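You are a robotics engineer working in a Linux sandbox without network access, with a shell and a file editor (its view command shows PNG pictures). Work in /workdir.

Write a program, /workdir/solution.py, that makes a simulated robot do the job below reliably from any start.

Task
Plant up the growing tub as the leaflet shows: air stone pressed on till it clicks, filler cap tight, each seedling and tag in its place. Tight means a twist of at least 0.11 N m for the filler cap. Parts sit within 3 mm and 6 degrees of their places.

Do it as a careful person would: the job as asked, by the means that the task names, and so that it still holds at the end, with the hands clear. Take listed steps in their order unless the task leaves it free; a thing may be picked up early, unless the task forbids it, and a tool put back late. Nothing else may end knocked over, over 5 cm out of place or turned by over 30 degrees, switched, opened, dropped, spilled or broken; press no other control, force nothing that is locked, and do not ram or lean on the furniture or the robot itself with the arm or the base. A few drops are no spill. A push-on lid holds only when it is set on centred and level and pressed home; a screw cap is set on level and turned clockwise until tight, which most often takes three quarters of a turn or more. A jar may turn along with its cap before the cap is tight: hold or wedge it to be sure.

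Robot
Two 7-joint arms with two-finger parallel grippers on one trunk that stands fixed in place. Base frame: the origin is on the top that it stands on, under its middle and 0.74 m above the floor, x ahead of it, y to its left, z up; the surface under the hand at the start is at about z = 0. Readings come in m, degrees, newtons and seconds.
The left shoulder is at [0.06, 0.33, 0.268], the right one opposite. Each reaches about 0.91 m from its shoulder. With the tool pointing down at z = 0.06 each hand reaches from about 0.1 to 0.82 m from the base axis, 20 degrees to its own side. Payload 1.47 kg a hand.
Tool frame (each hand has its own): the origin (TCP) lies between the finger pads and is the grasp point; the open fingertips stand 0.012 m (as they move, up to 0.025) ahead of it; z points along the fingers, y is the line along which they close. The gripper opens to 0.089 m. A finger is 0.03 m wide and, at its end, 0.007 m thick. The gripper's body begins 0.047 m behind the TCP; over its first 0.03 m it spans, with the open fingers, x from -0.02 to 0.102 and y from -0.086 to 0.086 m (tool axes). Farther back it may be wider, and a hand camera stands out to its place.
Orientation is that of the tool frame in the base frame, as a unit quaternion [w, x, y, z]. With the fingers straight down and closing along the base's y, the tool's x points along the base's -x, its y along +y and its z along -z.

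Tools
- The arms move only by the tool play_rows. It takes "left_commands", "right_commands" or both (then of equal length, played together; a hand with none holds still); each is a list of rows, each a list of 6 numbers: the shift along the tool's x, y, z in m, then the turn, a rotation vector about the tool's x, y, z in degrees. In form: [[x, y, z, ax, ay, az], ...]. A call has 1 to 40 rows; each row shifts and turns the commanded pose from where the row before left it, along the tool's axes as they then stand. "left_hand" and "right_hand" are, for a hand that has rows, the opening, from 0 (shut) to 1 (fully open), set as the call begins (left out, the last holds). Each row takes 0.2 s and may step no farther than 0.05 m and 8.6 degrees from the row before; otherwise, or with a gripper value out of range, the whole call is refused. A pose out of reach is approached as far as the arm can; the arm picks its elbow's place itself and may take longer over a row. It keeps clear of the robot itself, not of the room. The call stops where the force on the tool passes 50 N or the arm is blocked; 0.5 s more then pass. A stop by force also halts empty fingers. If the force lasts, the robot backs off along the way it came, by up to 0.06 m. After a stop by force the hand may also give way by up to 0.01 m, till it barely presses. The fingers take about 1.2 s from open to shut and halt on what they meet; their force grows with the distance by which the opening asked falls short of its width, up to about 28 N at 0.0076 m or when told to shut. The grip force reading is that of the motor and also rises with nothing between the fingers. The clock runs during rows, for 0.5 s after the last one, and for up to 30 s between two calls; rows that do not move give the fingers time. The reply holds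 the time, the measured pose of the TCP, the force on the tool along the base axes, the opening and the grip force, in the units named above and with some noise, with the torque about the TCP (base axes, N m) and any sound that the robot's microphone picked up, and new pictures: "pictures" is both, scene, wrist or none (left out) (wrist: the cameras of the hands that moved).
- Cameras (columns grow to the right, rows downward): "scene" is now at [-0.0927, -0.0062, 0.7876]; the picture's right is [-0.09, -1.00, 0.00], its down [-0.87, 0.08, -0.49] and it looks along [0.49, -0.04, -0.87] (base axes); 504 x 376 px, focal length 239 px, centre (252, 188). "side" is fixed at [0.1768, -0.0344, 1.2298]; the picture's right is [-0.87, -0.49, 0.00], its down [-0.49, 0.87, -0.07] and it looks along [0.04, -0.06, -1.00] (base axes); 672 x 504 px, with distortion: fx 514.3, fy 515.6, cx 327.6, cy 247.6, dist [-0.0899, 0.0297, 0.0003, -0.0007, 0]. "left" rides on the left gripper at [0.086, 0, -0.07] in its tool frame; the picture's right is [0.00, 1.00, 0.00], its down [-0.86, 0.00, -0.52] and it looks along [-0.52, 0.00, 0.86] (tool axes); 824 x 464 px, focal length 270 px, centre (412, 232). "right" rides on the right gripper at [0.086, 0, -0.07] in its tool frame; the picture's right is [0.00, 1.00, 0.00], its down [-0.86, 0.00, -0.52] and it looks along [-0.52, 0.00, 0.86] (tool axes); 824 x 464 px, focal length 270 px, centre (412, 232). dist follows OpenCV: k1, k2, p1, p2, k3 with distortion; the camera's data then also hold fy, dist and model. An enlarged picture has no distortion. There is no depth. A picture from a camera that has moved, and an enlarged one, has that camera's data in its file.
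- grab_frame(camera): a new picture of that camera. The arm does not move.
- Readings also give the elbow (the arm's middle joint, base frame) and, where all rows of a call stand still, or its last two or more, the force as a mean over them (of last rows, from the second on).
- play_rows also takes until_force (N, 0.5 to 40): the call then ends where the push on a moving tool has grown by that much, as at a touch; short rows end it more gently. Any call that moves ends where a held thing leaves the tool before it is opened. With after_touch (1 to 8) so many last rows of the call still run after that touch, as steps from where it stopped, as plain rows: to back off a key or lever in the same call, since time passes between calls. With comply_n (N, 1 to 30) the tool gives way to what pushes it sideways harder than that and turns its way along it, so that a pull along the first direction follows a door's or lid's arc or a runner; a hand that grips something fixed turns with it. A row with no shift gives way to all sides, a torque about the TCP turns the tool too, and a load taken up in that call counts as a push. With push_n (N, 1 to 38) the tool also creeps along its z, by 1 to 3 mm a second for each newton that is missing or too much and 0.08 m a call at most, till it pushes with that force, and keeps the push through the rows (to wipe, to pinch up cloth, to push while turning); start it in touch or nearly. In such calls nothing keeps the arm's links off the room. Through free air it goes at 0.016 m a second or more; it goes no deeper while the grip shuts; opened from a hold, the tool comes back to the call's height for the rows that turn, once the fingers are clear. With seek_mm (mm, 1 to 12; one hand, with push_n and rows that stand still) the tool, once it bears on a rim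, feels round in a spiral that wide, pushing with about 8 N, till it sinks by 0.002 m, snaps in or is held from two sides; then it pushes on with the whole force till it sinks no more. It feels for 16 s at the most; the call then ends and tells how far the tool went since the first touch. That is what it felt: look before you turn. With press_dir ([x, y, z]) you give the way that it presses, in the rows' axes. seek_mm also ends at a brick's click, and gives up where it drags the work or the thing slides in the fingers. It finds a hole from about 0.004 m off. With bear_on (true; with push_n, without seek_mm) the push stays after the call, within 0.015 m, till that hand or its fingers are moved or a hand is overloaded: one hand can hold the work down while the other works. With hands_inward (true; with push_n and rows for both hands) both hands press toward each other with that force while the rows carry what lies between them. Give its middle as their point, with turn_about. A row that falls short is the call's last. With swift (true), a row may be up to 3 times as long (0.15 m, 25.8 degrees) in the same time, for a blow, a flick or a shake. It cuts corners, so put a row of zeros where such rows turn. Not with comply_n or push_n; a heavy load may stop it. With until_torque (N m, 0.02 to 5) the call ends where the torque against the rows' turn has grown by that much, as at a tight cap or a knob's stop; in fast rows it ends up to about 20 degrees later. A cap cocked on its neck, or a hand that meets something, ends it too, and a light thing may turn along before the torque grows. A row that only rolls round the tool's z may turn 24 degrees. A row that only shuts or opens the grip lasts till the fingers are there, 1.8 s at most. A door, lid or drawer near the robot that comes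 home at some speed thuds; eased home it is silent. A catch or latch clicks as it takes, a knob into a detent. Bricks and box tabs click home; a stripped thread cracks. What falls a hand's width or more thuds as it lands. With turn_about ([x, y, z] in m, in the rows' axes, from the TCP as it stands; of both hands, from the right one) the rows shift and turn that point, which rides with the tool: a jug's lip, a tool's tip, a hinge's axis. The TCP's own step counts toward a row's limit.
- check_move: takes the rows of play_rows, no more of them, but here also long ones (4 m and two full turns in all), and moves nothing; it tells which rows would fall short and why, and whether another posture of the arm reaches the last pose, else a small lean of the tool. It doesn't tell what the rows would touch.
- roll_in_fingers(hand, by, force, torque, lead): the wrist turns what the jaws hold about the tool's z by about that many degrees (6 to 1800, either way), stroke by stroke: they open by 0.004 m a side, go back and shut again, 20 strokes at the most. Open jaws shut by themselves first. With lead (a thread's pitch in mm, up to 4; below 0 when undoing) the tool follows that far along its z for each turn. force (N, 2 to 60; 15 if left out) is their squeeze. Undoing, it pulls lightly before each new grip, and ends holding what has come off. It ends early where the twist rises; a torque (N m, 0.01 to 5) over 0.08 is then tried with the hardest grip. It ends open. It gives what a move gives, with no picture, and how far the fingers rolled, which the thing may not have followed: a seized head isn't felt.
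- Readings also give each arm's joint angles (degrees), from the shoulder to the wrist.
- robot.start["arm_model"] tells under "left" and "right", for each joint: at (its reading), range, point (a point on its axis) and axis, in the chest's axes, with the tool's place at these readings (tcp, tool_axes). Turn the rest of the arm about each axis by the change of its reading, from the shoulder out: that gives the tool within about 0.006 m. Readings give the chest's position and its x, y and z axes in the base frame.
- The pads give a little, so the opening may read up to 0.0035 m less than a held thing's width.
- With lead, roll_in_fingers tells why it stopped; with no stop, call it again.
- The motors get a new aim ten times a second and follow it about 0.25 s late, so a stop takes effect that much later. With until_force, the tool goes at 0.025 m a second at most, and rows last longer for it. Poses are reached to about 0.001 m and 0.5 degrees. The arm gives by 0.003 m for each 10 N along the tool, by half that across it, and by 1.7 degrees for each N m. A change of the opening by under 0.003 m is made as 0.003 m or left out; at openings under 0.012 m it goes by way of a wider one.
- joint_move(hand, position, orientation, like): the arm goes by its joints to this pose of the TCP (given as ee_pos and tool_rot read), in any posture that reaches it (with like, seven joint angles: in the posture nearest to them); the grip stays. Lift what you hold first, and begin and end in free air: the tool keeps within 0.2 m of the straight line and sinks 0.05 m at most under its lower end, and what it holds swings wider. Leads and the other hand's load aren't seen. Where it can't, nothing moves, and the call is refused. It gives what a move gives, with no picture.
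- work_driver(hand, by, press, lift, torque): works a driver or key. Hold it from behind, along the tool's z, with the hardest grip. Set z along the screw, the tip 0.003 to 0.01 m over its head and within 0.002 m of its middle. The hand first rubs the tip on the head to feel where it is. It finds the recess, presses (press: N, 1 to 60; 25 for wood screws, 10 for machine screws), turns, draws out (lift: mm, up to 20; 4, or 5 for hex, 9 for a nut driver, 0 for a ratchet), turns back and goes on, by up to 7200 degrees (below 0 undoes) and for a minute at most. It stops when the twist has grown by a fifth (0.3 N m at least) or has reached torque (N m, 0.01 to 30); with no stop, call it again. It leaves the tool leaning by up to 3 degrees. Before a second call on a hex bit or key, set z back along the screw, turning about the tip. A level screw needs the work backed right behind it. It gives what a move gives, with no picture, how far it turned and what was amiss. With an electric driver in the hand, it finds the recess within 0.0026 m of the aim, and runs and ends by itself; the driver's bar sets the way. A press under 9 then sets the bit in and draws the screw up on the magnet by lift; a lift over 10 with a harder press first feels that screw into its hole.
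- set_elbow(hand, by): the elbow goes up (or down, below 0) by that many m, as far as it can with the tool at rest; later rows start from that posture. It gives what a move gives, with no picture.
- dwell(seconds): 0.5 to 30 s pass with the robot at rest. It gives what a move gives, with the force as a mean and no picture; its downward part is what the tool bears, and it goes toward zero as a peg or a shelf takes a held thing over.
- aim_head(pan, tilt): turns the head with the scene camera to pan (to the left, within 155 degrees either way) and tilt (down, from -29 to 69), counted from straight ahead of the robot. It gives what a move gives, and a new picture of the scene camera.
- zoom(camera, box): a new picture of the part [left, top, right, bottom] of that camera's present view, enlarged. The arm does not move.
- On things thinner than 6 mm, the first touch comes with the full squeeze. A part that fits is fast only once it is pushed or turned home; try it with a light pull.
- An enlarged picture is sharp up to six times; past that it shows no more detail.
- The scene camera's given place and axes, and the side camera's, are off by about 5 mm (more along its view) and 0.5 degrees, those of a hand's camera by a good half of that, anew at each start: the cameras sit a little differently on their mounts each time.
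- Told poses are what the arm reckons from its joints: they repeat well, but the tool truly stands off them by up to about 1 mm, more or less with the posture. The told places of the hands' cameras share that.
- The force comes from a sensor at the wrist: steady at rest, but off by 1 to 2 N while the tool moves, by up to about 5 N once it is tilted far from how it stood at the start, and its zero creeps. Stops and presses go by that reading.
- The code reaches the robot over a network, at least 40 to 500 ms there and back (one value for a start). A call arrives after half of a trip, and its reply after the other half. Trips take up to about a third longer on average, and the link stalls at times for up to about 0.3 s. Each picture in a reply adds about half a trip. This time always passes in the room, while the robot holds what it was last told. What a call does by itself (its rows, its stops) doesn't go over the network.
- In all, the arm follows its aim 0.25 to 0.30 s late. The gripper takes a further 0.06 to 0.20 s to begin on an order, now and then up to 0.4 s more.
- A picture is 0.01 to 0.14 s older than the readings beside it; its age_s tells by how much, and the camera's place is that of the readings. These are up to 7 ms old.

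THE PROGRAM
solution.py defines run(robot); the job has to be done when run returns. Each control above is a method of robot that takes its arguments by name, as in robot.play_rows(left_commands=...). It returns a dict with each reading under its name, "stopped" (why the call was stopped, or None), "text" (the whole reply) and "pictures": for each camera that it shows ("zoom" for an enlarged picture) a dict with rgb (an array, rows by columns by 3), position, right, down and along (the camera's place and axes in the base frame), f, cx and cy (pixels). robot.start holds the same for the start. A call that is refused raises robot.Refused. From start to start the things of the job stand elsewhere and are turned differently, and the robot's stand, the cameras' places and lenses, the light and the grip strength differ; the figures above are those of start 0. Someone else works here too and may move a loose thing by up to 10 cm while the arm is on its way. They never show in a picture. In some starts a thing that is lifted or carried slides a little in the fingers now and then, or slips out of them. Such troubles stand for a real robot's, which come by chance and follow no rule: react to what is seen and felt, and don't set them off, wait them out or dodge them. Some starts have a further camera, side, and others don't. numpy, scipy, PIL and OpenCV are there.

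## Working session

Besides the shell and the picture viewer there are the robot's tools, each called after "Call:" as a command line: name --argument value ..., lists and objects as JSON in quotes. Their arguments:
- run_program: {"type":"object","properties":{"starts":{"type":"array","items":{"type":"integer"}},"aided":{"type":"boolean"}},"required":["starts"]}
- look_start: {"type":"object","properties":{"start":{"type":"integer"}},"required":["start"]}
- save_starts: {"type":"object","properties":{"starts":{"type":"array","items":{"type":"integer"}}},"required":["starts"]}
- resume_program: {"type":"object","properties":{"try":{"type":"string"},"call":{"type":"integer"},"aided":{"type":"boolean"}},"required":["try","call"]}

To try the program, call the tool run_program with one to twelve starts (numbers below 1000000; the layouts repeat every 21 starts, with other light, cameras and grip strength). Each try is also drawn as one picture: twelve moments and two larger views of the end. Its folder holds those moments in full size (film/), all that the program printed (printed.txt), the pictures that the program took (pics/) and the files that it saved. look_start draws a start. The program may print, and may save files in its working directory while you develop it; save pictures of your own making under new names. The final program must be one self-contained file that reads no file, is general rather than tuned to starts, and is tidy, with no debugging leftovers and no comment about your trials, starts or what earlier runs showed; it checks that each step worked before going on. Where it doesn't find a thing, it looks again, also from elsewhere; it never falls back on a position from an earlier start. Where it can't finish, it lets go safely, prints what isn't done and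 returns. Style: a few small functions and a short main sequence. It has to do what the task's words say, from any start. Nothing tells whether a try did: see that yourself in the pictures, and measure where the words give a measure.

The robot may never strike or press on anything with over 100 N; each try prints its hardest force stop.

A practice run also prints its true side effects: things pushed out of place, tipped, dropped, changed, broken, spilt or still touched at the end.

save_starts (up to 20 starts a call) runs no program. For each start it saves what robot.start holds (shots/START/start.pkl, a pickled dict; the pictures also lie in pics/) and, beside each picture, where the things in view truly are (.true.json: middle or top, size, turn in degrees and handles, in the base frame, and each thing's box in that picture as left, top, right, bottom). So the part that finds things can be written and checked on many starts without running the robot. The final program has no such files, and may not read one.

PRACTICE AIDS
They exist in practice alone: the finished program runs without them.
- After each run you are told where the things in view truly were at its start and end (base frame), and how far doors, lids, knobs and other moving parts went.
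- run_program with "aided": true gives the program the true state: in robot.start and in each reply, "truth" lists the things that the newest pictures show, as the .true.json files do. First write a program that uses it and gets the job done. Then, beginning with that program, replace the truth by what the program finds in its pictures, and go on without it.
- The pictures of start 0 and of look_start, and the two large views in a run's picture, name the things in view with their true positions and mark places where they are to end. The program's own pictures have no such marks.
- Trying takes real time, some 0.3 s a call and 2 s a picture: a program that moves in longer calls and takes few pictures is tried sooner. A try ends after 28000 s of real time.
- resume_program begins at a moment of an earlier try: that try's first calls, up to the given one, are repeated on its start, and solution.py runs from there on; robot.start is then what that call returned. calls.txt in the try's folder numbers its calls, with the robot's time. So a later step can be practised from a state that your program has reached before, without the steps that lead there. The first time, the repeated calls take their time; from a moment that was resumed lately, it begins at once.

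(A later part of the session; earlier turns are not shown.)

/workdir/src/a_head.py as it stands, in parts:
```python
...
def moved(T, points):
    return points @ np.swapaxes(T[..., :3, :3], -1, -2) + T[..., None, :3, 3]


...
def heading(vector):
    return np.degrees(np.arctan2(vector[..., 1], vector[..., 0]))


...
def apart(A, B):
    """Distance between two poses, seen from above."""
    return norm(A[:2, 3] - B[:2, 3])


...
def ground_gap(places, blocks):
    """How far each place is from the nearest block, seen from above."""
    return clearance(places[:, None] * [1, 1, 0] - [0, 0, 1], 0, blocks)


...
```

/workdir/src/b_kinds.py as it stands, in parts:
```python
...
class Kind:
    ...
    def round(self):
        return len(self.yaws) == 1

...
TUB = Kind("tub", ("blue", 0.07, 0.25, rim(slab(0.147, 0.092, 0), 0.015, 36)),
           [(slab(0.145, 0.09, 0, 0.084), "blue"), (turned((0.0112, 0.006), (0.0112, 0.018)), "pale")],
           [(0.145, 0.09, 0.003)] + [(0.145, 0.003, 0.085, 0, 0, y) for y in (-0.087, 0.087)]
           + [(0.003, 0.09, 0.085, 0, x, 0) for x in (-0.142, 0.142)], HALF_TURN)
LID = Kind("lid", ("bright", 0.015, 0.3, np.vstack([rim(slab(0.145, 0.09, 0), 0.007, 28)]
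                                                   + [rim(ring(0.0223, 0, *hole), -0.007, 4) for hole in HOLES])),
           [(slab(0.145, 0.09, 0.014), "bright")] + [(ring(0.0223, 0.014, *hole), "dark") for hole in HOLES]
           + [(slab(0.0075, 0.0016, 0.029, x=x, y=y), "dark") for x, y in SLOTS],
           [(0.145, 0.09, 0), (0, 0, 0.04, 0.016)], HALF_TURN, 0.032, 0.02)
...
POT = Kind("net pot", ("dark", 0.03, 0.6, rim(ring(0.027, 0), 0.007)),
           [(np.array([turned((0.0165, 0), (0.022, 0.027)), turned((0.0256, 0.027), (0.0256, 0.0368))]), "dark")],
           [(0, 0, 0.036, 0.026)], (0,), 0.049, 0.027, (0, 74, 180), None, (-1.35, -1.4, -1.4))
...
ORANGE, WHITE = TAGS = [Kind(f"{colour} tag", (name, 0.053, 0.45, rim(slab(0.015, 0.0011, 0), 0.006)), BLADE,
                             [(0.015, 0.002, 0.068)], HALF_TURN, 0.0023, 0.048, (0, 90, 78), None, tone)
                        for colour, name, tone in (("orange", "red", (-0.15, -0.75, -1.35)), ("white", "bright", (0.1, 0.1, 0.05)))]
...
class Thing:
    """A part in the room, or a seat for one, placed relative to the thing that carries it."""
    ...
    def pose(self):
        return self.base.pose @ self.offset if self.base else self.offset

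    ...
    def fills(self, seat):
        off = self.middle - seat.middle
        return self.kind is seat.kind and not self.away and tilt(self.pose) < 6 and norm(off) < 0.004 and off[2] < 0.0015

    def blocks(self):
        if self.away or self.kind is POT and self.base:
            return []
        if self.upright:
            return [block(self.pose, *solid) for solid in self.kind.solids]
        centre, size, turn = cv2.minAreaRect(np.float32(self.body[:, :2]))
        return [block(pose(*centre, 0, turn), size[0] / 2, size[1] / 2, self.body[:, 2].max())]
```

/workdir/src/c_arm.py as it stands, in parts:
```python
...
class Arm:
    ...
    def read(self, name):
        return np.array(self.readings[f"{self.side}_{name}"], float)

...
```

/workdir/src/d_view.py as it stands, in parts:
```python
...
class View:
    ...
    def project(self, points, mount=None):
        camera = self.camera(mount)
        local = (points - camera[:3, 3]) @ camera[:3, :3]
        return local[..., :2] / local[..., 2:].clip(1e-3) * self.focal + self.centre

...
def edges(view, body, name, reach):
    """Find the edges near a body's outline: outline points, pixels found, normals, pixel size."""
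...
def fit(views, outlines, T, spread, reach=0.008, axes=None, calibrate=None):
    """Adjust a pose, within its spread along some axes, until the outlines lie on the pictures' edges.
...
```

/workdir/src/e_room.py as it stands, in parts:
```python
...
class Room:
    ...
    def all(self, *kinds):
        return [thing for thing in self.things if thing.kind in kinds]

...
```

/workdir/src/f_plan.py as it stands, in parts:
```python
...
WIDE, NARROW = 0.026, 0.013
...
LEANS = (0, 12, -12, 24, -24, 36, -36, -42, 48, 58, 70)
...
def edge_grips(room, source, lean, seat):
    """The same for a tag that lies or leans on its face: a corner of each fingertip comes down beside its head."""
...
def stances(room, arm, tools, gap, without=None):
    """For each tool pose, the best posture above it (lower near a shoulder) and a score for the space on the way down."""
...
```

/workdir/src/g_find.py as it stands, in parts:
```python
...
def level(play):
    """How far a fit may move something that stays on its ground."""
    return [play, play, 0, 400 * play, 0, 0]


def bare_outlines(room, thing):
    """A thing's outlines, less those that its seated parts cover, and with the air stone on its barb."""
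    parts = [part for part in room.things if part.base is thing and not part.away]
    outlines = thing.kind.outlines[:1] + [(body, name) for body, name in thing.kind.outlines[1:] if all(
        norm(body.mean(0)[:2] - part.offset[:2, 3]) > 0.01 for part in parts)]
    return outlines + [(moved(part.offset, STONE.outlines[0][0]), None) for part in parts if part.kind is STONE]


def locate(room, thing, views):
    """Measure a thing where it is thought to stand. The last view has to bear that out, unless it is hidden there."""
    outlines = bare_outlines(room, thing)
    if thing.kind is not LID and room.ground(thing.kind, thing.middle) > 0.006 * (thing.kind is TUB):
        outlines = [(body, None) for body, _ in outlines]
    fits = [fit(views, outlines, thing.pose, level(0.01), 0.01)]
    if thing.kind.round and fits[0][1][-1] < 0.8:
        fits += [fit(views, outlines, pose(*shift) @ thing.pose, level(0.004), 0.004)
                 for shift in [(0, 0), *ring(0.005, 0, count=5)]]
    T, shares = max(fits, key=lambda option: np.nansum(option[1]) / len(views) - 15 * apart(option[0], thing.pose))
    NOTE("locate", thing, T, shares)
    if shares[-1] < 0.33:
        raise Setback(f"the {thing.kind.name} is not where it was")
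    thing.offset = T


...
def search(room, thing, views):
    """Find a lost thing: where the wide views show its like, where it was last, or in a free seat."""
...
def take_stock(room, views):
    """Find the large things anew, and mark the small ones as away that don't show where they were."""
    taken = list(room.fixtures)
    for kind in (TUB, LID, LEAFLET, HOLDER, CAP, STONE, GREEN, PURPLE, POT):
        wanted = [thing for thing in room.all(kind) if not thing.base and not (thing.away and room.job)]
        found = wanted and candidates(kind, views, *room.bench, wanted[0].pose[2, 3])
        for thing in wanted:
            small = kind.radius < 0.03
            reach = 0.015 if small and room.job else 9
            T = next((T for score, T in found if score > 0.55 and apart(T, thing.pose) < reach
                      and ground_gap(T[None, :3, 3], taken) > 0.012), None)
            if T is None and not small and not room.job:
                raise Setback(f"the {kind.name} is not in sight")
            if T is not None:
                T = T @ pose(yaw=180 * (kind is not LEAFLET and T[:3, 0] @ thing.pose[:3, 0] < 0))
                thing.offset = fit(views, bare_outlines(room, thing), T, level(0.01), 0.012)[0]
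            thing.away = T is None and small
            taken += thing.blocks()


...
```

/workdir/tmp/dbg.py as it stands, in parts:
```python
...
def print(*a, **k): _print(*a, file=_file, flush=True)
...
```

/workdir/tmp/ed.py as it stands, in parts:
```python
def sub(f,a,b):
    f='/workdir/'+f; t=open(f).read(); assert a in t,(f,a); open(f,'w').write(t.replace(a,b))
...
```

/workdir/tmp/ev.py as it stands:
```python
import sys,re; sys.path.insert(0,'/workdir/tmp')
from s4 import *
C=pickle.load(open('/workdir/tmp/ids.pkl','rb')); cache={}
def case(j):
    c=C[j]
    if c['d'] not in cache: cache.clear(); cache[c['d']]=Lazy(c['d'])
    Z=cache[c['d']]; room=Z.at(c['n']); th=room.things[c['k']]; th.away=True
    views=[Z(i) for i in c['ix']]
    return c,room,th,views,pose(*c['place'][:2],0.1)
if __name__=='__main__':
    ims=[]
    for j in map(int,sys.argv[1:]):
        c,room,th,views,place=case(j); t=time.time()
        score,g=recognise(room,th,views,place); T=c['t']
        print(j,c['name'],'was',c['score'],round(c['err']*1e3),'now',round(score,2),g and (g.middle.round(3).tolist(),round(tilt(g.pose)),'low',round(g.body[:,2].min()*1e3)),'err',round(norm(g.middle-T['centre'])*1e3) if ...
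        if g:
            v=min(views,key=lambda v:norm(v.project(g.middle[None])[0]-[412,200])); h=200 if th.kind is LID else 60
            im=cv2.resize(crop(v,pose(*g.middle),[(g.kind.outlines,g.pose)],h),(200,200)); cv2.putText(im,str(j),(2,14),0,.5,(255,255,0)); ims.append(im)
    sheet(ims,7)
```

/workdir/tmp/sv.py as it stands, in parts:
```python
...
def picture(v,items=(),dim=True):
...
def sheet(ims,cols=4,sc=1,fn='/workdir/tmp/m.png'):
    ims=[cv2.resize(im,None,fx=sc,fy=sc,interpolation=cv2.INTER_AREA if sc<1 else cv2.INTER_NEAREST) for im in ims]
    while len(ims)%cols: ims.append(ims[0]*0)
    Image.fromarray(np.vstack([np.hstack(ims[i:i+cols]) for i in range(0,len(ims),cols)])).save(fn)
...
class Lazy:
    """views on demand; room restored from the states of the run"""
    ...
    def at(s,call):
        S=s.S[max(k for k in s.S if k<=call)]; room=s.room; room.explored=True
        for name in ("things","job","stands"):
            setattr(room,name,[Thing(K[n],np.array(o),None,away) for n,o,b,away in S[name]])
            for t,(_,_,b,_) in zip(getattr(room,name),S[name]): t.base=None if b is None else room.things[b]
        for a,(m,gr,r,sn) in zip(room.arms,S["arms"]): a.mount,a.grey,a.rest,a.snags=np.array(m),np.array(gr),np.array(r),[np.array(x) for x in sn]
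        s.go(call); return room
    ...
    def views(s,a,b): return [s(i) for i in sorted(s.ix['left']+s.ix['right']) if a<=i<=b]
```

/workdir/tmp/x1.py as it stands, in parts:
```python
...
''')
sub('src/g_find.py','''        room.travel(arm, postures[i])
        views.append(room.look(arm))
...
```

View /workdir/tmp/m.png

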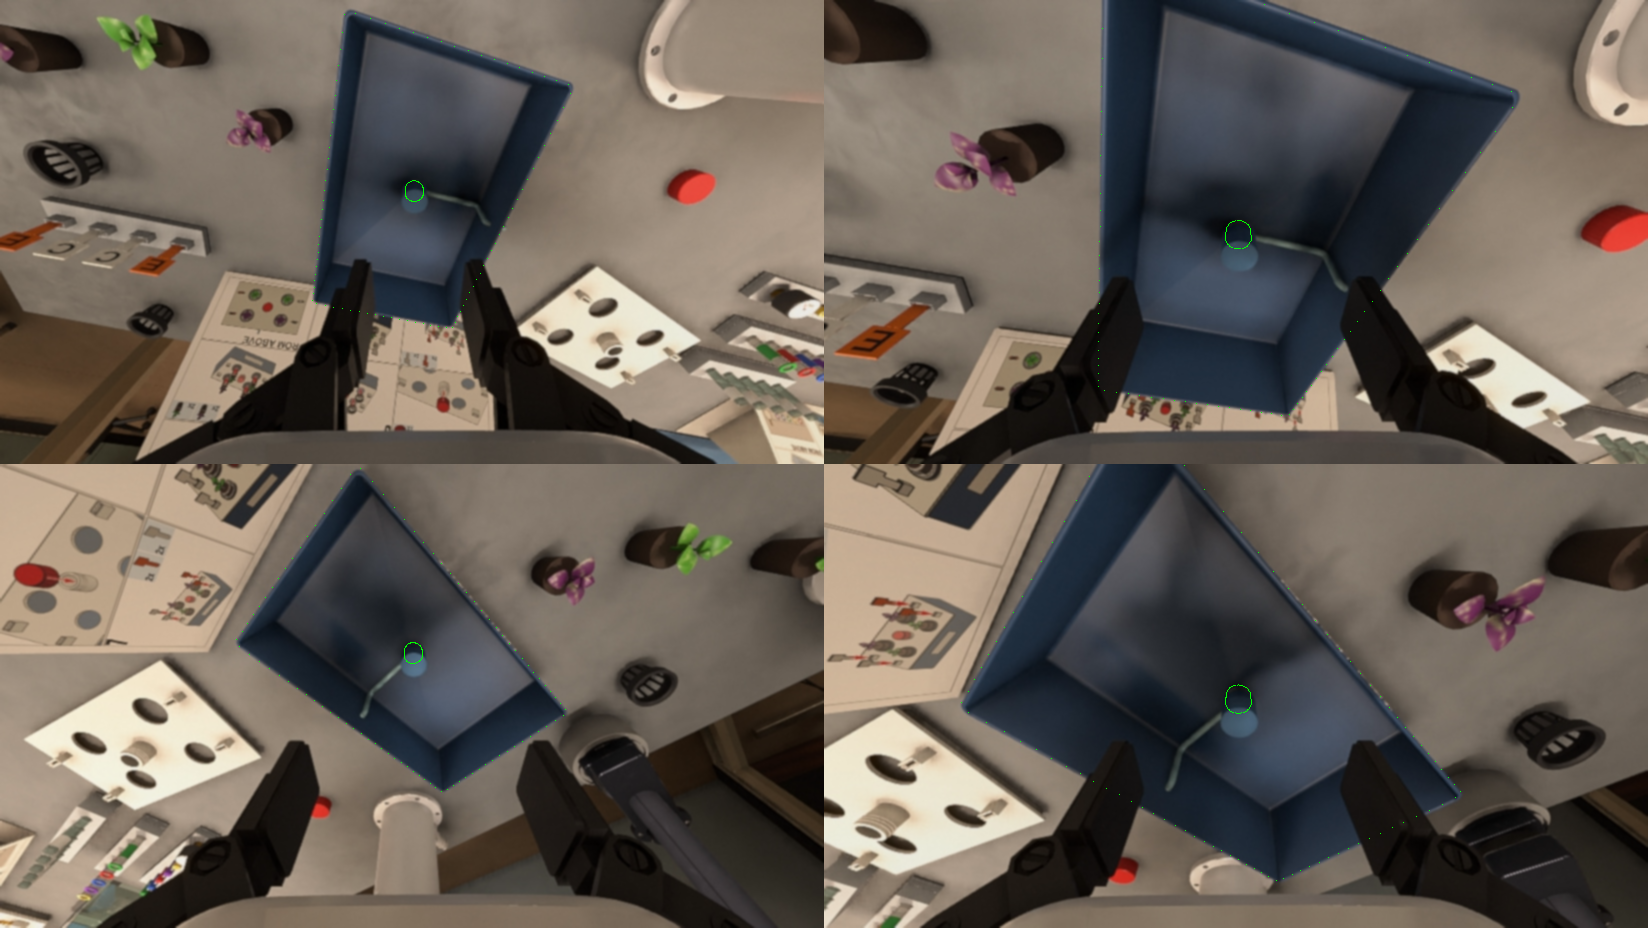

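```bash
cd /workdir && cat > tmp/q4.py <<'E'
import sys; sys.path.insert(0,'/workdir/tmp')
from s4 import *
Z=Lazy('043_start89'); room=Z.at(535)
tag=[t for t in room.all(WHITE) if t.flat][0]
print(tag.pose.round(3)); print([(t.kind.name,t.pose[:2,3].round(3).tolist(),round(float(heading(t.pose[:3,0])))) for t in room.things[:4]])
V=Z.views(510,535)
sheet([picture(v,[(WHITE.outlines,tag.pose)],False) for v in V[-6:-2]],2)
seat=[s for s in room.job if not any(t.fills(s) for t in room.things)][-1]
for lean in LEANS:
    h,w=edge_grips(room,tag,lean,seat)
    if len(h):
        for a in room.arms:
            Q,sc=stances(room,a,tag.pose@h,w+NARROW,tag); print(lean,a.side,sc.round(3))
E
python3 tmp/q4.py; for s in 99 100 102 103 105; do echo == $s; grep -E "SETBACK|CARRY|SHOVE|DROP|GAVE|REFUSED" runs/043_start$s/notes.txt | cut -c1-95 | awk 'f||/DROP/{f=1;print}' | grep -v "0.0 -> 0.0" | head -34; done
```

```text
[[ 0.87   0.    -0.493  0.477]
 [-0.493  0.    -0.87  -0.116]
 [-0.     1.     0.     0.001]
 [ 0.     0.     0.     1.   ]]
[('tub', [0.275, -0.132], -10), ('lid', [0.275, -0.132], -10), ('tag holder', [0.453, -0.466], 90), ('leaflet', [0.48, -0.117], -93)]
12 left [-1.001 -1.001]
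12 right [-1.    -1.001]
-12 left [-1.001 -1.001]
-12 right [-1.    -1.001]
24 left [-1.001 -1.001]
24 right [-1.001 -1.002]
-24 left [-1.001 -1.001]
-24 right [-1.    -1.001]
36 left [-1.001 -1.001]
36 right [-1.001 -1.002]
-36 left [-1.001 -1.001]
-36 right [-1.    -1.001]
== 99
DROP net pot over [0.3   0.036 0.25 ]
SETBACK the net pot is not in the fingers
   REFUSED joint_move it found no way there; nothing moved [-100.05556559964911, -49.9182481508
   REFUSED joint_move it found no way there; nothing moved [-125.33111479447317, -53.0196888799
SETBACK there is no free way for the right arm
DROP net pot way [ 0.404 -0.352  0.251]
SETBACK the net pot is not in the fingers
SETBACK something slipped out of the left hand
[768] SHOVE green seedling right [ 0.0476 -0.0365  0.    ] -20.94
[796] CARRY green seedling right 86.0 -> 86.0 lean 12.0 12.0 -5.85 13.0
[840] CARRY green seedling left 86.0 -> 86.0 lean 0.0 0.0 5.49 26.0
[887] CARRY green seedling left 86.0 -> 0.0 lean 24.0 62.0 6.82 26.0
SETBACK something slipped out of the left hand
[966] CARRY green seedling left 86.0 -> 86.0 lean 12.0 12.0 5.91 26.0
[1011] CARRY green seedling left 86.0 -> 0.0 lean 12.0 74.0 9.66 26.0
SETBACK the green seedling does not go into its place
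DROP orange tag low [ 0.456 -0.269  0.138]
SETBACK the orange tag is not in the fingers
SETBACK something slipped out of the right hand
[1363] CARRY white tag right 19.0 -> 0.0 lean 12.0 31.0 10.38 26.0
[1409] CARRY white tag right 6.66 -> 0.0 lean 6.61 0.87 13.4 26.0
SETBACK the white tag does not go into its place
== 100
DROP net pot way [ 0.246 -0.165  0.253]
SETBACK the net pot is not in the fingers
SETBACK no hand can take the net pot to its place
SETBACK no hand can take the net pot to its place
SETBACK something slipped out of the right hand
GAVE UP the net pot could not be put in its place
SETBACK no hand can take the net pot to its place
SETBACK no hand can take the net pot to its place
SETBACK no hand can take the net pot to its place
SETBACK no hand can take the net pot to its place
GAVE UP the net pot could not be put in its place
DROP purple seedling way [ 0.344 -0.058  0.279]
SETBACK the purple seedling is not in the fingers
[1070] SHOVE purple seedling right [-0.0336  0.1256  0.    ] -1000
SETBACK something is in the way of the right hand
[1138] SHOVE purple seedling left [-0.0311  0.1159  0.    ] -1000
SETBACK something is in the way of the left hand
DROP orange tag low [ 0.327 -0.3    0.156]
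SETBACK the orange tag is not in the fingers
DROP orange tag low [ 0.326 -0.3    0.204]
SETBACK the orange tag is not in the fingers
== 102
DROP green seedling way [0.234 0.004 0.25 ]
SETBACK the green seedling is not in the fingers
[626] CARRY green seedling right 86.0 -> 86.0 lean 70.0 70.0 -6.4 26.0
SETBACK there is no free way for the right arm
[665] SHOVE green seedling right [-0.0707  0.0707  0.    ] -7.2
[689] SHOVE green seedling right [-0.0426  0.0555  0.    ] -1000
[705] SHOVE green seedling right [0.0065 0.0496 0.    ] -1000
SETBACK there is no free way for the right arm
SETBACK the green seedling is not in the fingers
GAVE UP the green seedling could not be put in its place
DROP purple seedling moving [ 0.606 -0.14   0.25 ]
SETBACK the purple seedling is not in the fingers
SETBACK no hand can take the purple seedling to its place
SETBACK no hand can take the purple seedling to its place
== 103
DROP net pot high [ 0.454 -0.267  0.249]
SETBACK the net pot is not in the fingers
DROP net pot low [ 0.223 -0.532  0.152]
SETBACK the net pot is not in the fingers
[362] SHOVE net pot right [0.   0.08 0.  ] -1000
[390] CARRY net pot right 74.0 -> 74.0 lean 12.0 12.0 3.08 13.0
[434] CARRY net pot left 74.0 -> 0.0 lean 0.0 74.0 7.23 26.0
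   REFUSED joint_move it found no way there; nothing moved [24.9826559931816, 39.27244084976303
   REFUSED joint_move it found no way there; nothing moved [24.9826559931816, 39.27244084976303
   REFUSED joint_move it found no way there; nothing moved [24.9826559931816, 39.27244084976303
   REFUSED joint_move it found no way there; nothing moved [36.68265191471254, 60.3434687104596
   REFUSED joint_move it found no way there; nothing moved [20.25298554287829, -3.7238894740599
   REFUSED joint_move it found no way there; nothing moved [13.130716163058539, 45.578417619854
SETBACK the left arm finds no way there
[501] CARRY net pot right 74.0 -> 0.0 lean 0.0 74.0 7.23 26.0
DROP net pot moving [ 0.345 -0.179  0.26 ]
SETBACK the net pot is not in the fingers
[650] CARRY net pot left 180.0 -> 74.0 lean 70.0 36.0 6.16 26.0
[696] CARRY net pot right 74.0 -> 0.0 lean 0.0 74.0 9.97 26.0
   REFUSED joint_move it found no way there; nothing moved [91.27905170488943, 49.0358357983717
DROP net pot low [ 0.327 -0.08   0.112]
SETBACK the net pot is not in the fingers
DROP green seedling high [ 0.602 -0.602  0.25 ]
SETBACK the green seedling is not in the fingers
[990] CARRY green seedling right 86.0 -> 86.0 lean 24.0 24.0 6.39 26.0
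[1035] CARRY green seedling right 86.0 -> 0.0 lean 12.0 74.0 9.37 26.0
SETBACK something slipped out of the right hand
[1154] CARRY green seedling right 86.0 -> 86.0 lean 12.0 12.0 6.67 26.0
[1198] CARRY green seedling right 86.0 -> 0.0 lean 12.0 74.0 9.44 26.0
DROP white tag way [ 0.402 -0.52   0.253]
SETBACK the white tag is not in the fingers
[1370] CARRY white tag right 90.0 -> 90.0 lean 12.0 12.0 -5.41 26.0
SETBACK something slipped out of the right hand
[1499] CARRY white tag right 19.0 -> 0.0 lean 12.0 31.0 4.93 26.0
== 105
DROP lid way [0.386 0.078 0.259]
SETBACK the lid is not in the fingers
[467] CARRY lid left 19.44 -> 0.0 lean 9.51 17.03 11.03 26.0
SETBACK the net pot does not go into its place
DROP purple seedling high [ 0.275 -0.276  0.25 ]
SETBACK the purple seedling is not in the fingers
[925] CARRY purple seedling right 86.0 -> 86.0 lean 24.0 24.0 1.43 26.0
[969] CARRY purple seedling right 86.0 -> 0.0 lean 12.0 74.0 6.66 26.0
DROP green seedling over [ 0.268 -0.099  0.25 ]
SETBACK the green seedling is not in the fingers
DROP orange tag way [ 0.407 -0.23   0.253]
SETBACK the orange tag is not in the fingers
SETBACK no hand can take the orange tag to its place
SETBACK no hand can take the orange tag to its place
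SETBACK no hand can take the orange tag to its place
SETBACK no hand can take the orange tag to its place
SETBACK no hand can take the orange tag to its place
```

View /workdir/tmp/m.png

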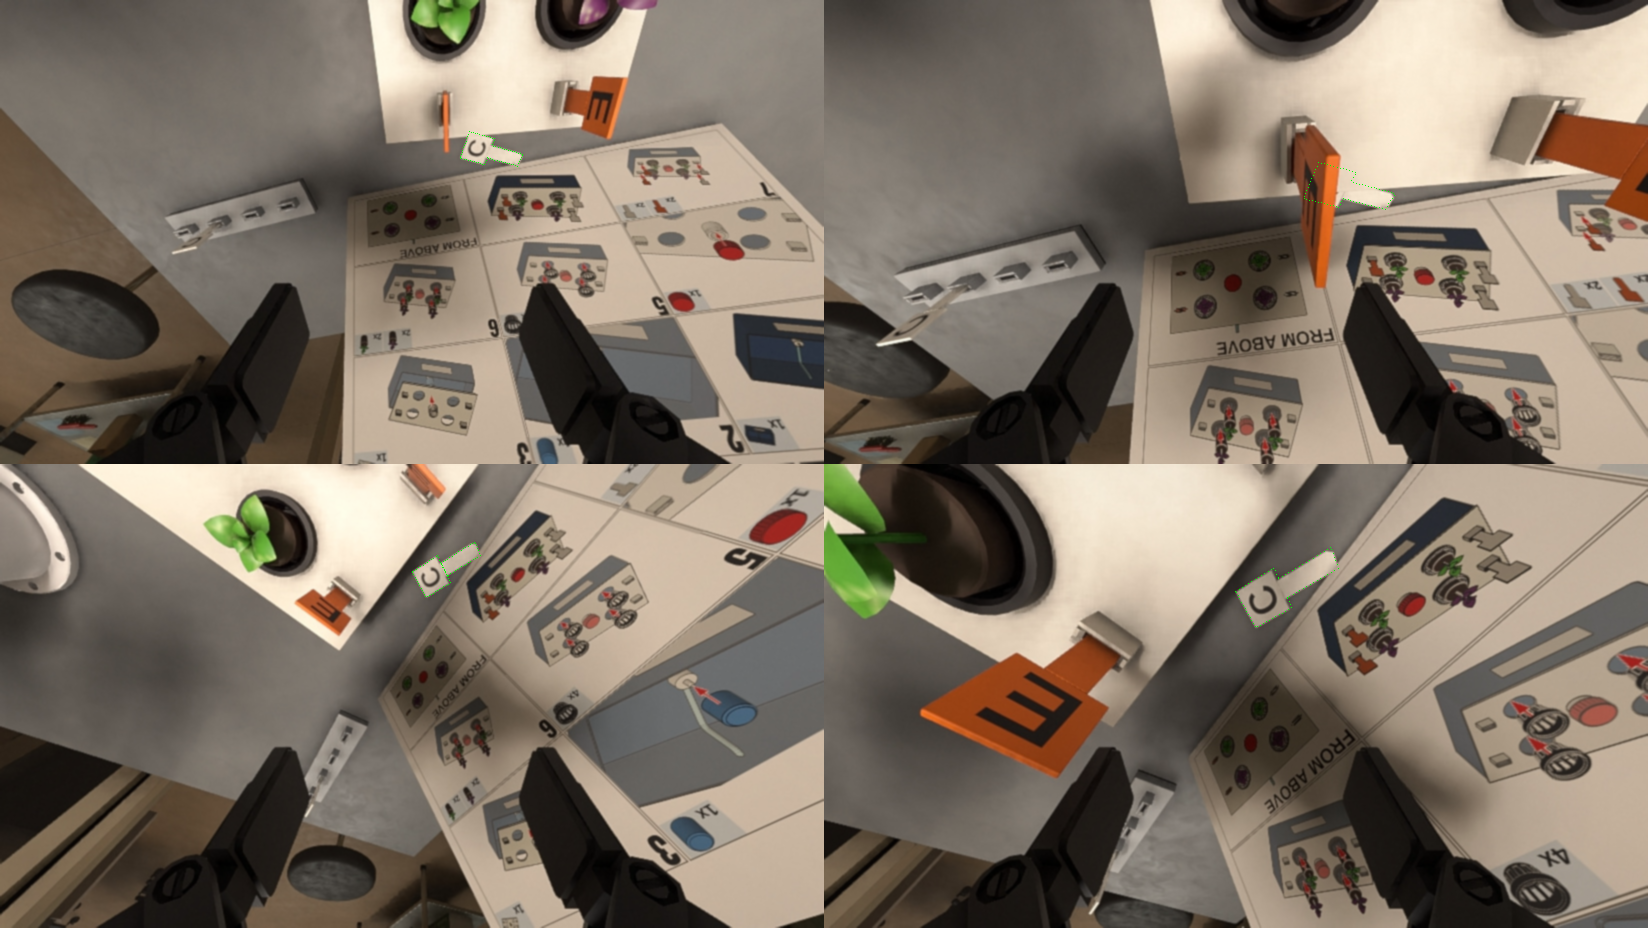

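```bash
cd /workdir && cp -r src tmp/src043 && cat tmp/fall.py | head -60; cat tmp/ed.py; python3 - <<'E'
import glob,re
rows=[]
for d in sorted(glob.glob('/workdir/runs/0[234]*_start*')):
    try: L=open(d+'/notes.txt').read().split('\n')
    except: continue
    if any(l.startswith('DROP') for l in L): continue
    for i,l in enumerate(L):
        if 'slipped out' in l or 'not in the fingers' in l:
            car=[x for x in L[:i] if 'CARRY' in x][-1:] 
            how=[x for x in L[max(0,i-8):i] if 'left the tool' in x][-1:]
            ids=[]
            for x in L[i+1:]:
                if 'identify' in x: ids.append(x)
                elif 'CARRY' in x or 'SETBACK' in x or 'SHOVE' in x: nxt=x; break
            else: nxt=''
            print(d[-12:], ' '.join(car[0].split()[2:8]) if car else '', '|', how[0].split()[2] if how else '-', '|', ' '.join(re.sub(r'ERR=\[.*?\]','',ids[-1]).split()[4:])[:62] if ids else '', '|', nxt[:46])
E
```

```text
from ev import *
import re,ast,copy
def pack(v,L):
    u=copy.copy(v); u.arm=types.SimpleNamespace(mount=v.arm.mount,grey=v.arm.grey,side=v.arm.side)
    u.jpg=cv2.imencode('.jpg',L[v.i][2]['pictures'][v.arm.side]['rgb'],[1,97,cv2.IMWRITE_JPEG_SAMPLING_FACTOR,cv2.IMWRITE_JPEG_SAMPLING_FACTOR_444])[1]; u.cover=v.layers[::4,::4,3].astype(np.float16); del u.layers
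    return u.__dict__
out=[]
for s in range(33,42):
    d=f'022_start{s}'; room,V,L,N=prepared(d)
    lines=open(f'/workdir/runs/{d}/notes.txt').read().split('\n')
    e=[int(l.split()[1]) for l in lines if l.startswith('EXPLORE')][0]
    F=[(int(l.split()[1]),ast.literal_eval(l.split(' ',2)[2])) for l in lines if l.startswith('FALLEN')]
    end=[int(l.split()[1]) for l in lines if l.startswith('END')][0]
    far=[i for i in V if e<=i<F[0][0]]
    allt={}
    for i in far:
        for t in V[i].truth: allt[(t['name'],tuple(np.round(t['centre'],2)))]=t
    pickle.dump({i:pack(v,L) for i,v in V.items() if i>=e},open(f'/workdir/runs/{d}/views.pkl','wb'))
    for (i,t),(j,_) in zip(F,F[1:]+[(end,0)]):
        vs=[k for k in V if i<=k<j]
        if vs: t=min([x for k in vs[-1:] for x in V[k].truth if x['name']==t['name']]+[dict(t,centre=[9,9,9])],key=lambda x:norm(np.subtract(x['centre'],t['centre'])))
        out.append(dict(d=d,far=far,near=vs,t=t,end=room.end,all=list(allt.values())))
pickle.dump(out,open('falls.pkl','wb'))
for k,c in enumerate(out): t=c['t']; print(k,c['d'][-2:],len(c['near']),t['name'][:12],np.round(np.array(t['centre'])*1e3).astype(int),t['tilt'],t['yaw'])
print(out[0]['t'])
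def sub(f,a,b):
    f='/workdir/'+f; t=open(f).read(); assert a in t,(f,a); open(f,'w').write(t.replace(a,b))
def cut(f,a,b,new):
    f='/workdir/'+f; t=open(f).read(); i=t.index(a); j=t.index(b,i+1) if b else len(t); open(f,'w').write(t[:i]+new+t[j:])
/021_start21 air stone left 0.0 13.37 | play_rows |  | SETBACK the air stone is not in the fingers
/021_start21 air stone left 0.0 13.37 | play_rows |  | [100] CARRY air stone left 0.0 13.37
/021_start21 white tag right 0.0 13.42 | play_rows |  | SETBACK the white tag is not in the fingers
/021_start21 white tag right 0.0 13.42 | play_rows |  | [482] CARRY white tag right 0.0 13.42
/021_start21 white tag right 0.0 13.42 | joint_move |  | SETBACK the white tag is not in the fingers
/021_start21 white tag right 0.0 13.42 | joint_move |  | [514] CARRY white tag right 0.0 13.39
/021_start21 white tag right 0.0 13.39 | joint_move |  | [545] CARRY white tag right 0.0 13.45
/021_start21 white tag right 0.0 13.45 | - |  | [576] CARRY white tag right 0.0 13.39
/021_start28 net pot right 12.0 10.17 | joint_move |  | SETBACK the net pot is not in the fingers
/021_start28 net pot right 12.0 10.17 | joint_move |  | [221] CARRY net pot right 12.0 10.16
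/021_start28 orange tag right 0.0 13.8 | play_rows |  | SETBACK the orange tag is not in the fingers
/021_start28 orange tag right 0.0 13.8 | play_rows |  | [443] CARRY orange tag right 0.0 13.8
/023_start43 green seedling right 0.0 -> 0.0 | play_rows | d=[ 0.4 -0.5 -30.4] 0.8/0.0 tilt 0 1.04 6 | [335] CARRY green seedling right 0.0 -> 0.0 le
/023_start43 purple seedling right 0.0 -> 0.0 | joint_move | d=[ 24.2 4.2 -179. ] 34.3/86.0 tilt 86 0.99 6 | [413] CARRY purple seedling right 86.0 -> 86.0
/023_start44 net pot left 0.0 -> 0.0 | joint_move | d=[ 5.7 50.1 -91.2] -106.8/180.0 tilt 0 0.79 6 | [265] CARRY net pot left 180.0 -> 74.0 lean 36
/023_start47 net pot right 0.0 -> 0.0 | joint_move | d=[ -15.4 -10.3 -199.2] -21.5/0.0 tilt 0 1.0 6 | [320] CARRY net pot right 0.0 -> 0.0 lean 12.0
/025_start59 orange tag right 0.0 -> 0.0 | play_rows | d=[ -0.8 1.4 -30.5] -0.7/0.0 tilt 0 yaw 0.2 0.82 6 tag holder | [473] CARRY orange tag right 0.0 -> 0.0 lean 0
/025_start60 air stone left 0.0 -> 0.0 | play_rows | d=[ 1.9 -0.4 -109.6] -44.1/0.0 tilt 0 0.98 6 | [144] CARRY air stone left 0.0 -> 0.0 lean 0.0
/026_start57 orange tag right 0.0 -> 0.0 | play_rows | d=[ -0.8 3.1 -30.2] 0.1/0.0 tilt 0 yaw -0.4 0.81 6 tag holder | [245] CARRY orange tag right 0.0 -> 0.0 lean 0
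s/028_start1  | - |  | 
s/028_start1  | - |  | 
s/029_start1  | play_rows |  | 
s/030_start1 orange tag right 90.0 -> 0.0 | joint_move | d=[ 131.2 -553.7 -159.7] 36.1/8.0 tilt 0 yaw 1.4 0.38 6 tag ho | SETBACK a orange tag is not in sight
s/031_start1  | - |  | 
s/031_start1  | - |  | 
s/032_start1  | - | d=[1. 0.2 0. ] 0.0/90.0 tilt 90 yaw 0.4 0.93 6 | 
s/032_start1  | play_rows | d=[1. 0.2 0. ] 0.0/90.0 tilt 90 yaw 0.4 0.93 6 | 
s/032_start1  | play_rows | d=[1. 0.2 0. ] 0.0/90.0 tilt 90 yaw 0.4 0.93 6 | 
s/032_start1  | joint_move | d=[1. 0.2 0. ] 0.0/90.0 tilt 90 yaw 0.4 0.93 6 | 
s/033_start1  | - |  | 
s/033_start1  | play_rows |  | 
s/033_start1  | play_rows |  | 
s/034_start1  | - |  | 
s/034_start1  | - |  | 
s/035_start1  | play_rows |  | 
s/035_start1  | play_rows |  | 
s/035_start1  | play_rows |  | 
s/035_start1  | play_rows |  | 
s/035_start1  | play_rows |  | 
s/036_start1  | play_rows |  | 
s/036_start1  | play_rows |  | 
s/036_start1  | - |  | 
s/037_start1 orange tag right 90.0 -> 0.0 | - | d=[-120.4 126.9 -181.6] -60.7/90.0 tilt 90 yaw -0.4 0.91 6 | [41] CARRY orange tag right 90.0 -> 90.0 lean 
s/037_start1 orange tag right 90.0 -> 0.0 | - | d=[-2.9 -5.9 0. ] -0.0/90.0 tilt 90 yaw -0.3 0.92 6 | [128] CARRY orange tag right 90.0 -> 0.0 lean 
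s/037_start1 orange tag right 90.0 -> 0.0 | play_rows | d=[3.1 4.8 0. ] -0.0/90.0 tilt 90 yaw 0.5 0.91 6 | [167] CARRY orange tag right 90.0 -> 0.0 lean 
s/037_start1 orange tag right 90.0 -> 0.0 | play_rows | d=[-3.3 -3.8 0. ] -0.0/90.0 tilt 90 yaw -0.4 0.91 6 | [206] CARRY orange tag right 90.0 -> 0.0 lean 
s/037_start1 orange tag right 90.0 -> 0.0 | play_rows | d=[-2.1 -2.2 0. ] -0.0/90.0 tilt 90 yaw 0.3 0.9 6 | [245] CARRY orange tag right 90.0 -> 0.0 lean 
s/037_start1 orange tag right 90.0 -> 0.0 | - | d=[-3.8 -3.3 0. ] -0.0/90.0 tilt 90 yaw 0.0 0.92 6 | 
s/038_start1 orange tag right 90.0 -> 0.0 | joint_move | d=[ 77.6 59.9 -192.8] -45.0/90.0 tilt 90 yaw -0.3 0.91 6 | [40] CARRY orange tag left 90.0 -> 90.0 lean 3
s/038_start1 orange tag right 90.0 -> 0.0 | joint_move | in identify | 
/040_start74 white tag right 0.0 -> 0.0 | joint_move | d=[ -0.3 -6.3 -189.3] 30.8/90.0 tilt 90 yaw 0.5 0.87 6 | [444] CARRY white tag right 90.0 -> 90.0 lean 
/040_start74 white tag right 90.0 -> 90.0 | play_rows | d=[ -4.5 8.2 -69.7] 0.1/90.0 tilt 90 yaw 0.6 0.89 6 | [506] CARRY white tag right 90.0 -> 0.0 lean 2
/040_start74 white tag right 0.0 -> 0.0 | play_rows | d=[ -0. 0.6 -29.7] -0.0/5.0 tilt 6 yaw 0.8 0.91 6 tag holder | [653] CARRY white tag right 5.01 -> 0.0 lean 5
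/040_start77 lid left 0.0 -> 0.0 lean | play_rows | 0. -6.7 -167.5] 179.5/0.0 tilt 0 yaw -0.4 0.98 6 | [171] CARRY lid left 0.0 -> 0.0 lean 0.0 0.0 1
/041_start75  | joint_move |  | 
/041_start77  | play_rows |  | 
/042_start89 white tag right 0.0 -> 0.0 | play_rows | d=[ 10.6 1. -158.8] -0.4/104.4 0.87 6 | [535] CARRY white tag right 104.41 -> 0.0 lean
/042_start91 orange tag right 0.0 -> 0.0 | play_rows | d=[ -0.5 0.4 -29.1] -0.1/0.0 0.81 6 tag holder | [420] CARRY orange tag right 0.0 -> 0.0 lean 0
/042_start92 green seedling right 0.0 -> 0.0 | play_rows | d=[0. 0. 0.] 0.0/0.0 1.0 6 lid | [754] CARRY green seedling right 86.0 -> 0.0 l
/042_start92 white tag right 0.0 -> 0.0 | play_rows | d=[-121.3 400.7 -171.5] -15.5/6.4 0.88 6 | [1017] SHOVE white tag right [0.075  0.1299 0.
/042_start97 purple seedling right 0.0 -> 0.0 | joint_move | d=[0. 0. 0.] -105.0/0.0 1.0 6 lid | [353] CARRY purple seedling left 0.0 -> 0.0 le
/042_start98 purple seedling right 0.0 -> 0.0 | joint_move | d=[0. 0. 0.] 150.0/0.0 1.0 6 lid | [516] CARRY purple seedling right 86.0 -> 86.0
/042_start98 purple seedling right 86.0 -> 86.0 | play_rows | d=[0. 0. 0.] -0.0/0.0 1.0 6 lid | [618] CARRY purple seedling right 86.0 -> 0.0 
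/042_start98 purple seedling right 86.0 -> 0.0 | joint_move | d=[0. 0. 0.] -0.0/0.0 1.0 6 lid | SETBACK no hand can take the purple seedling t
/043_start88 orange tag right 0.0 -> 0.0 | play_rows | d=[ -0.4 0.2 -29.4] -0.2/0.0 tilt 0 yaw 2.7 0.94 6 tag holder | [519] CARRY orange tag right 0.0 -> 0.0 lean 0
/043_start89 white tag right 0.0 -> 0.0 | joint_move | d=[ -50.9 -72. -182.2] 94.8/90.0 tilt 90 yaw 0.6 1.0 6 | [474] CARRY white tag left 90.0 -> 0.0 lean 12
/043_start89 white tag left 90.0 -> 0.0 | joint_move | d=[ -18. 153.6 -182.2] 157.8/90.0 tilt 90 yaw 0.4 0.99 6 | SETBACK no hand can take the white tag to its 
```

```bash
cd /workdir && python3 - <<'E'
import sys; sys.path.insert(0,'tmp')
from ed import *
sub('src/g_find.py','''        for thing in wanted:
            small = kind.radius < 0.03
            reach = 0.015 if small and room.job else 9
            T = next((T for score, T in found if score > 0.55 and apart(T, thing.pose) < reach
                      and ground_gap(T[None, :3, 3], taken) > 0.012), None)
''','''        small = kind.radius < 0.03
        reach = 9 if not room.job else 0.015 if small else 0.15
        for thing in wanted:
            found.sort(key=lambda entry: 0.3 * apart(entry[1], thing.pose) / reach * bool(room.job) - entry[0])
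            T = next((T for score, T in found if score > 0.55 and apart(T, thing.pose) < reach
                      and ground_gap(T[None, :3, 3], taken) > 0.012), None)
''')
sub('src/g_find.py','''    NOTE("locate", thing, T, shares)
''','''    if len(views) > 1 and shares[-1] < 0.5:
        alone = fit(views[-1:], outlines, T, level(0.002), 0.004)
        T, shares = alone if alone[1][0] > 0.7 else (T, shares)
    NOTE("locate", thing, T, shares)
''')
E
cat > tmp/q5.py <<'E'
import sys; sys.path.insert(0,'/workdir/tmp')
from s4 import *
Z=Lazy('043_start92')
for c in ((294,297),(366,369),(438,441),(271,274)):
    room=Z.at(c[0]); lid=room.all(LID)[0]; views=[]
    def NOTE(w,t,T,sh): 
        tr=[x for x in views[-1].truth if x['name']=='tub lid'][0]; print(w,np.round((T[:2,3]-tr['centre'][:2])*1e3,1),sh)
    for i in c:
        v=Z(i); views.append(v); held=[T for k,w,n,T0,T in Z.N if k==i and w=='in hand'][0]
        v.screens=[s for p in [Thing(POT,held)]+[p for p in room.things if p.base is lid] if p.kind is not TUB for s in p.blocks()]
        try: locate(room,lid,views)
        except Setback as e: print(e)
Z=Lazy('043_start104'); room=Z.at(173); V=Z.views(173,193); print(len(V)); take_stock(room,V); print([(t.kind.name,t.pose[:2,3].round(3).tolist(),t.away) for t in room.things[:4]])
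E
python3 tmp/q5.py
```

```text
the lid is not where it was
the lid is not where it was
the lid is not where it was
9
[('tub', [0.294, 0.107], False), ('lid', [0.452, 0.508], True), ('tag holder', [0.467, -0.239], False), ('leaflet', [0.487, 0.088], False)]
```

```bash
cd /workdir && cat > tmp/q5.py <<'E'
import sys; sys.path.insert(0,'/workdir/tmp')
from s4 import *
Z=Lazy('043_start92'); ims=[]
for c in ((294,297),(271,274)):
    room=Z.at(c[0]); lid=room.all(LID)[0]; views=[]
    for i in c:
        v=Z(i); views.append(v); held=[T for k,w,n,T0,T in Z.N if k==i and w=='in hand'][0]
        v.screens=[s for p in [Thing(POT,held)]+[p for p in room.things if p.base is lid] if p.kind is not TUB for s in p.blocks()]
    tr=[x for x in views[-1].truth if x['name']=='tub lid'][0]
    O=bare_outlines(room,lid); T=[T for k,w,n,T0,T in Z.N if k==c[1] and w=='locate'][0]
    for vs in (views,views[-1:],views[:1]):
        U,sh=fit(vs,O,T,level(.004),.004); print(np.round((U[:2,3]-tr['centre'][:2])*1e3,1),sh)
    im=picture(v,[],False)
    for body,name in O:
        p,px,n,pix=edges(v,moved(T,body),name,.003); e=((v.project(p)-px)*n).sum(1); print(name,len(p),np.round(e[::max(1,len(e)//14)],1),round(pix*1e3,2))
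        for q in v.project(p): cv2.circle(im,tuple(np.round(q).astype(int).tolist()),1,(0,255,0),-1)
        for q in px[np.abs(e)<50]: cv2.circle(im,tuple(np.round(q).astype(int).tolist()),1,(255,0,255),-1)
    ims.append(im)
sheet(ims,2)
E
python3 tmp/q5.py
```

```text
[1.3 2.1] [0.878 0.184]
[-1.2 -0.2] [0.47]
[1.3 2.1] [0.881]
bright 66 [ -2.9  -2.8  -2.7  -2.7  -2.4  -2.2  -2.   -5.6  -3.2 -99.   -0.3  -0.2  -0.7  -0.5  -0.5  -0.9  -1.4] 0.52
dark 0 [] 0.56
dark 13 [-2.7 -2.7 -2.6 -2.6 -2.7  1.8  2.1  4.5  3.1  3.2  3.2  3.1  3.2] 0.9
dark 0 [] 0.73
dark 25 [ -1.2   3.2  -2.6  -2.7  -2.3  -2.5  -2.1  -2.1  -2.1  -2.2  -3.1   2.6   0.8   2.    2.1   2.1   2.1   2.2   2.1   2.3   2.3   2.2 -99.    3.9  -4.8] 0.82
dark 0 [] 0.63
[0.  0.3] [0.807 0.571]
[ 0.1 -0.9] [0.71]
[0.2 1.1] [0.893]
bright 69 [ -0.4  -0.4  -0.4  -0.4  -0.3  -0.4  -0.3  -1.8 -99.   -1.2  -0.1  -0.9  -1.3  -1.5  -1.6  -1.2  -2.2  -4.3] 0.53
dark 0 [] 0.57
dark 16 [-5.5  0.4 -5.7 -2.4 -0.7 -0.3 -0.2  1.8  2.3  2.7  2.7  2.8  3.2  2.8  2.8  2.9] 0.75
dark 1 [-99.] 0.74
dark 22 [ 2.5  2.4  2.5  2.5  2.5  2.4  2.4  2.4  2.4  4.4  4.4 -0.3  4.4 -2.  -2.  -2.1 -2.  -2.  -2.  -2.1 -2.1 -2. ] 0.91
dark 0 [] 0.64
dark 25 [ 0.8  2.1  1.5  1.5  1.4  1.4  1.4  1.4  1.4  1.4  1.4  1.4  0.8 -2.9 -2.4 -2.4 -2.  -2.  -2.  -1.9 -2.4 -1.9 -2.  -2.4  3.9] 0.83
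```

View /workdir/tmp/m.png

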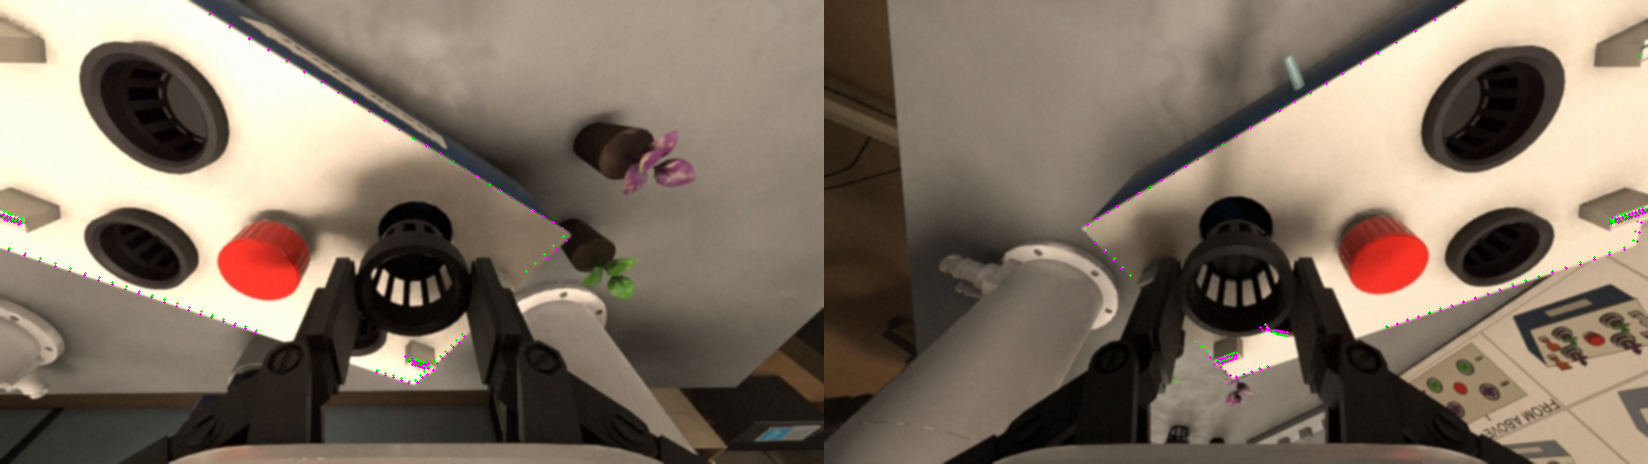

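```bash
cd /workdir && python3 - <<'E'
import glob,re,collections,numpy as np
for b in ('040','042','043'):
    C=collections.defaultdict(list); S=collections.defaultdict(list); E=collections.defaultdict(list)
    for d in sorted(glob.glob(f'/workdir/runs/{b}_start*')):
        cur=None;n=0;k=0
        for l in open(d+'/notes.txt'):
            if 'CARRY' in l:
                if cur and n: C[cur].append(n)
                w=l.split(); cur=w[3] if w[2]!='lid' else 'lid'; n=0;k=0
            if ' short ' in l: n+=1
            if ' locate lid' in l and cur in('pot','seedling','tag','cap'):
                k+=1
                if k==2:
                    S[cur].append(float(re.findall(r'\[([^\[]*)\]\s*$',l)[0].split()[-1]))
                    m=re.search(r'ERR=\[(.*?)\]',l)
                    if m: E[cur].append(np.hypot(*map(float,m[1].split()[:2])))
    for k in C: print(b,k,len(C[k]),sorted(collections.Counter(C[k]).items()), np.nanpercentile(S[k],[0,5,25,50]).round(2) if S[k] else '', np.percentile(E[k],[50,90,100]).round(1) if E[k] else '')
E
```

```text
040 stone 13 [(1, 9), (2, 3), (6, 1)]  
040 lid 12 [(1, 11), (2, 1)]  
040 cap 17 [(1, 13), (2, 4)] [0.6  0.61 0.8  0.84] [0.8 1.4 1.8]
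040 pot 63 [(1, 62), (2, 1)] [0.4  0.6  0.77 0.82] [0.9 1.8 2.3]
040 seedling 54 [(1, 51), (4, 1), (15, 2)] [0.54 0.62 0.81 0.86] [0.9 1.6 2.2]
040 tag 38 [(2, 37), (30, 1)] [0.74 0.83 0.91 0.94] [1.  1.8 2.3]
042 stone 14 [(1, 6), (2, 8)]  
042 lid 12 [(1, 11), (2, 1)]  
042 cap 17 [(1, 17)] [0.61 0.66 0.78 0.83] 
042 pot 56 [(1, 55), (2, 1)] [0.35 0.45 0.69 0.82] 
042 seedling 49 [(1, 48), (15, 1)] [0.19 0.31 0.79 0.88] 
042 tag 31 [(1, 17), (2, 13), (30, 1)] [0.81 0.84 0.89 0.93] 
043 stone 14 [(1, 4), (2, 10)]  
043 lid 13 [(1, 13)]  
043 cap 17 [(1, 17)] [0.8  0.8  0.83 0.89] [0.6 1.4 1.8]
043 pot 66 [(1, 64), (2, 1), (9, 1)] [0.16 0.18 0.68 0.81] [0.7 2.2 2.5]
043 seedling 53 [(1, 50), (2, 1), (15, 1), (16, 1)] [0.67 0.77 0.93 0.96] [0.6 1.2 8.2]
043 tag 23 [(1, 6), (2, 16), (30, 1)] [0.4  0.67 0.96 0.98] [1.  1.3 1.7]
```

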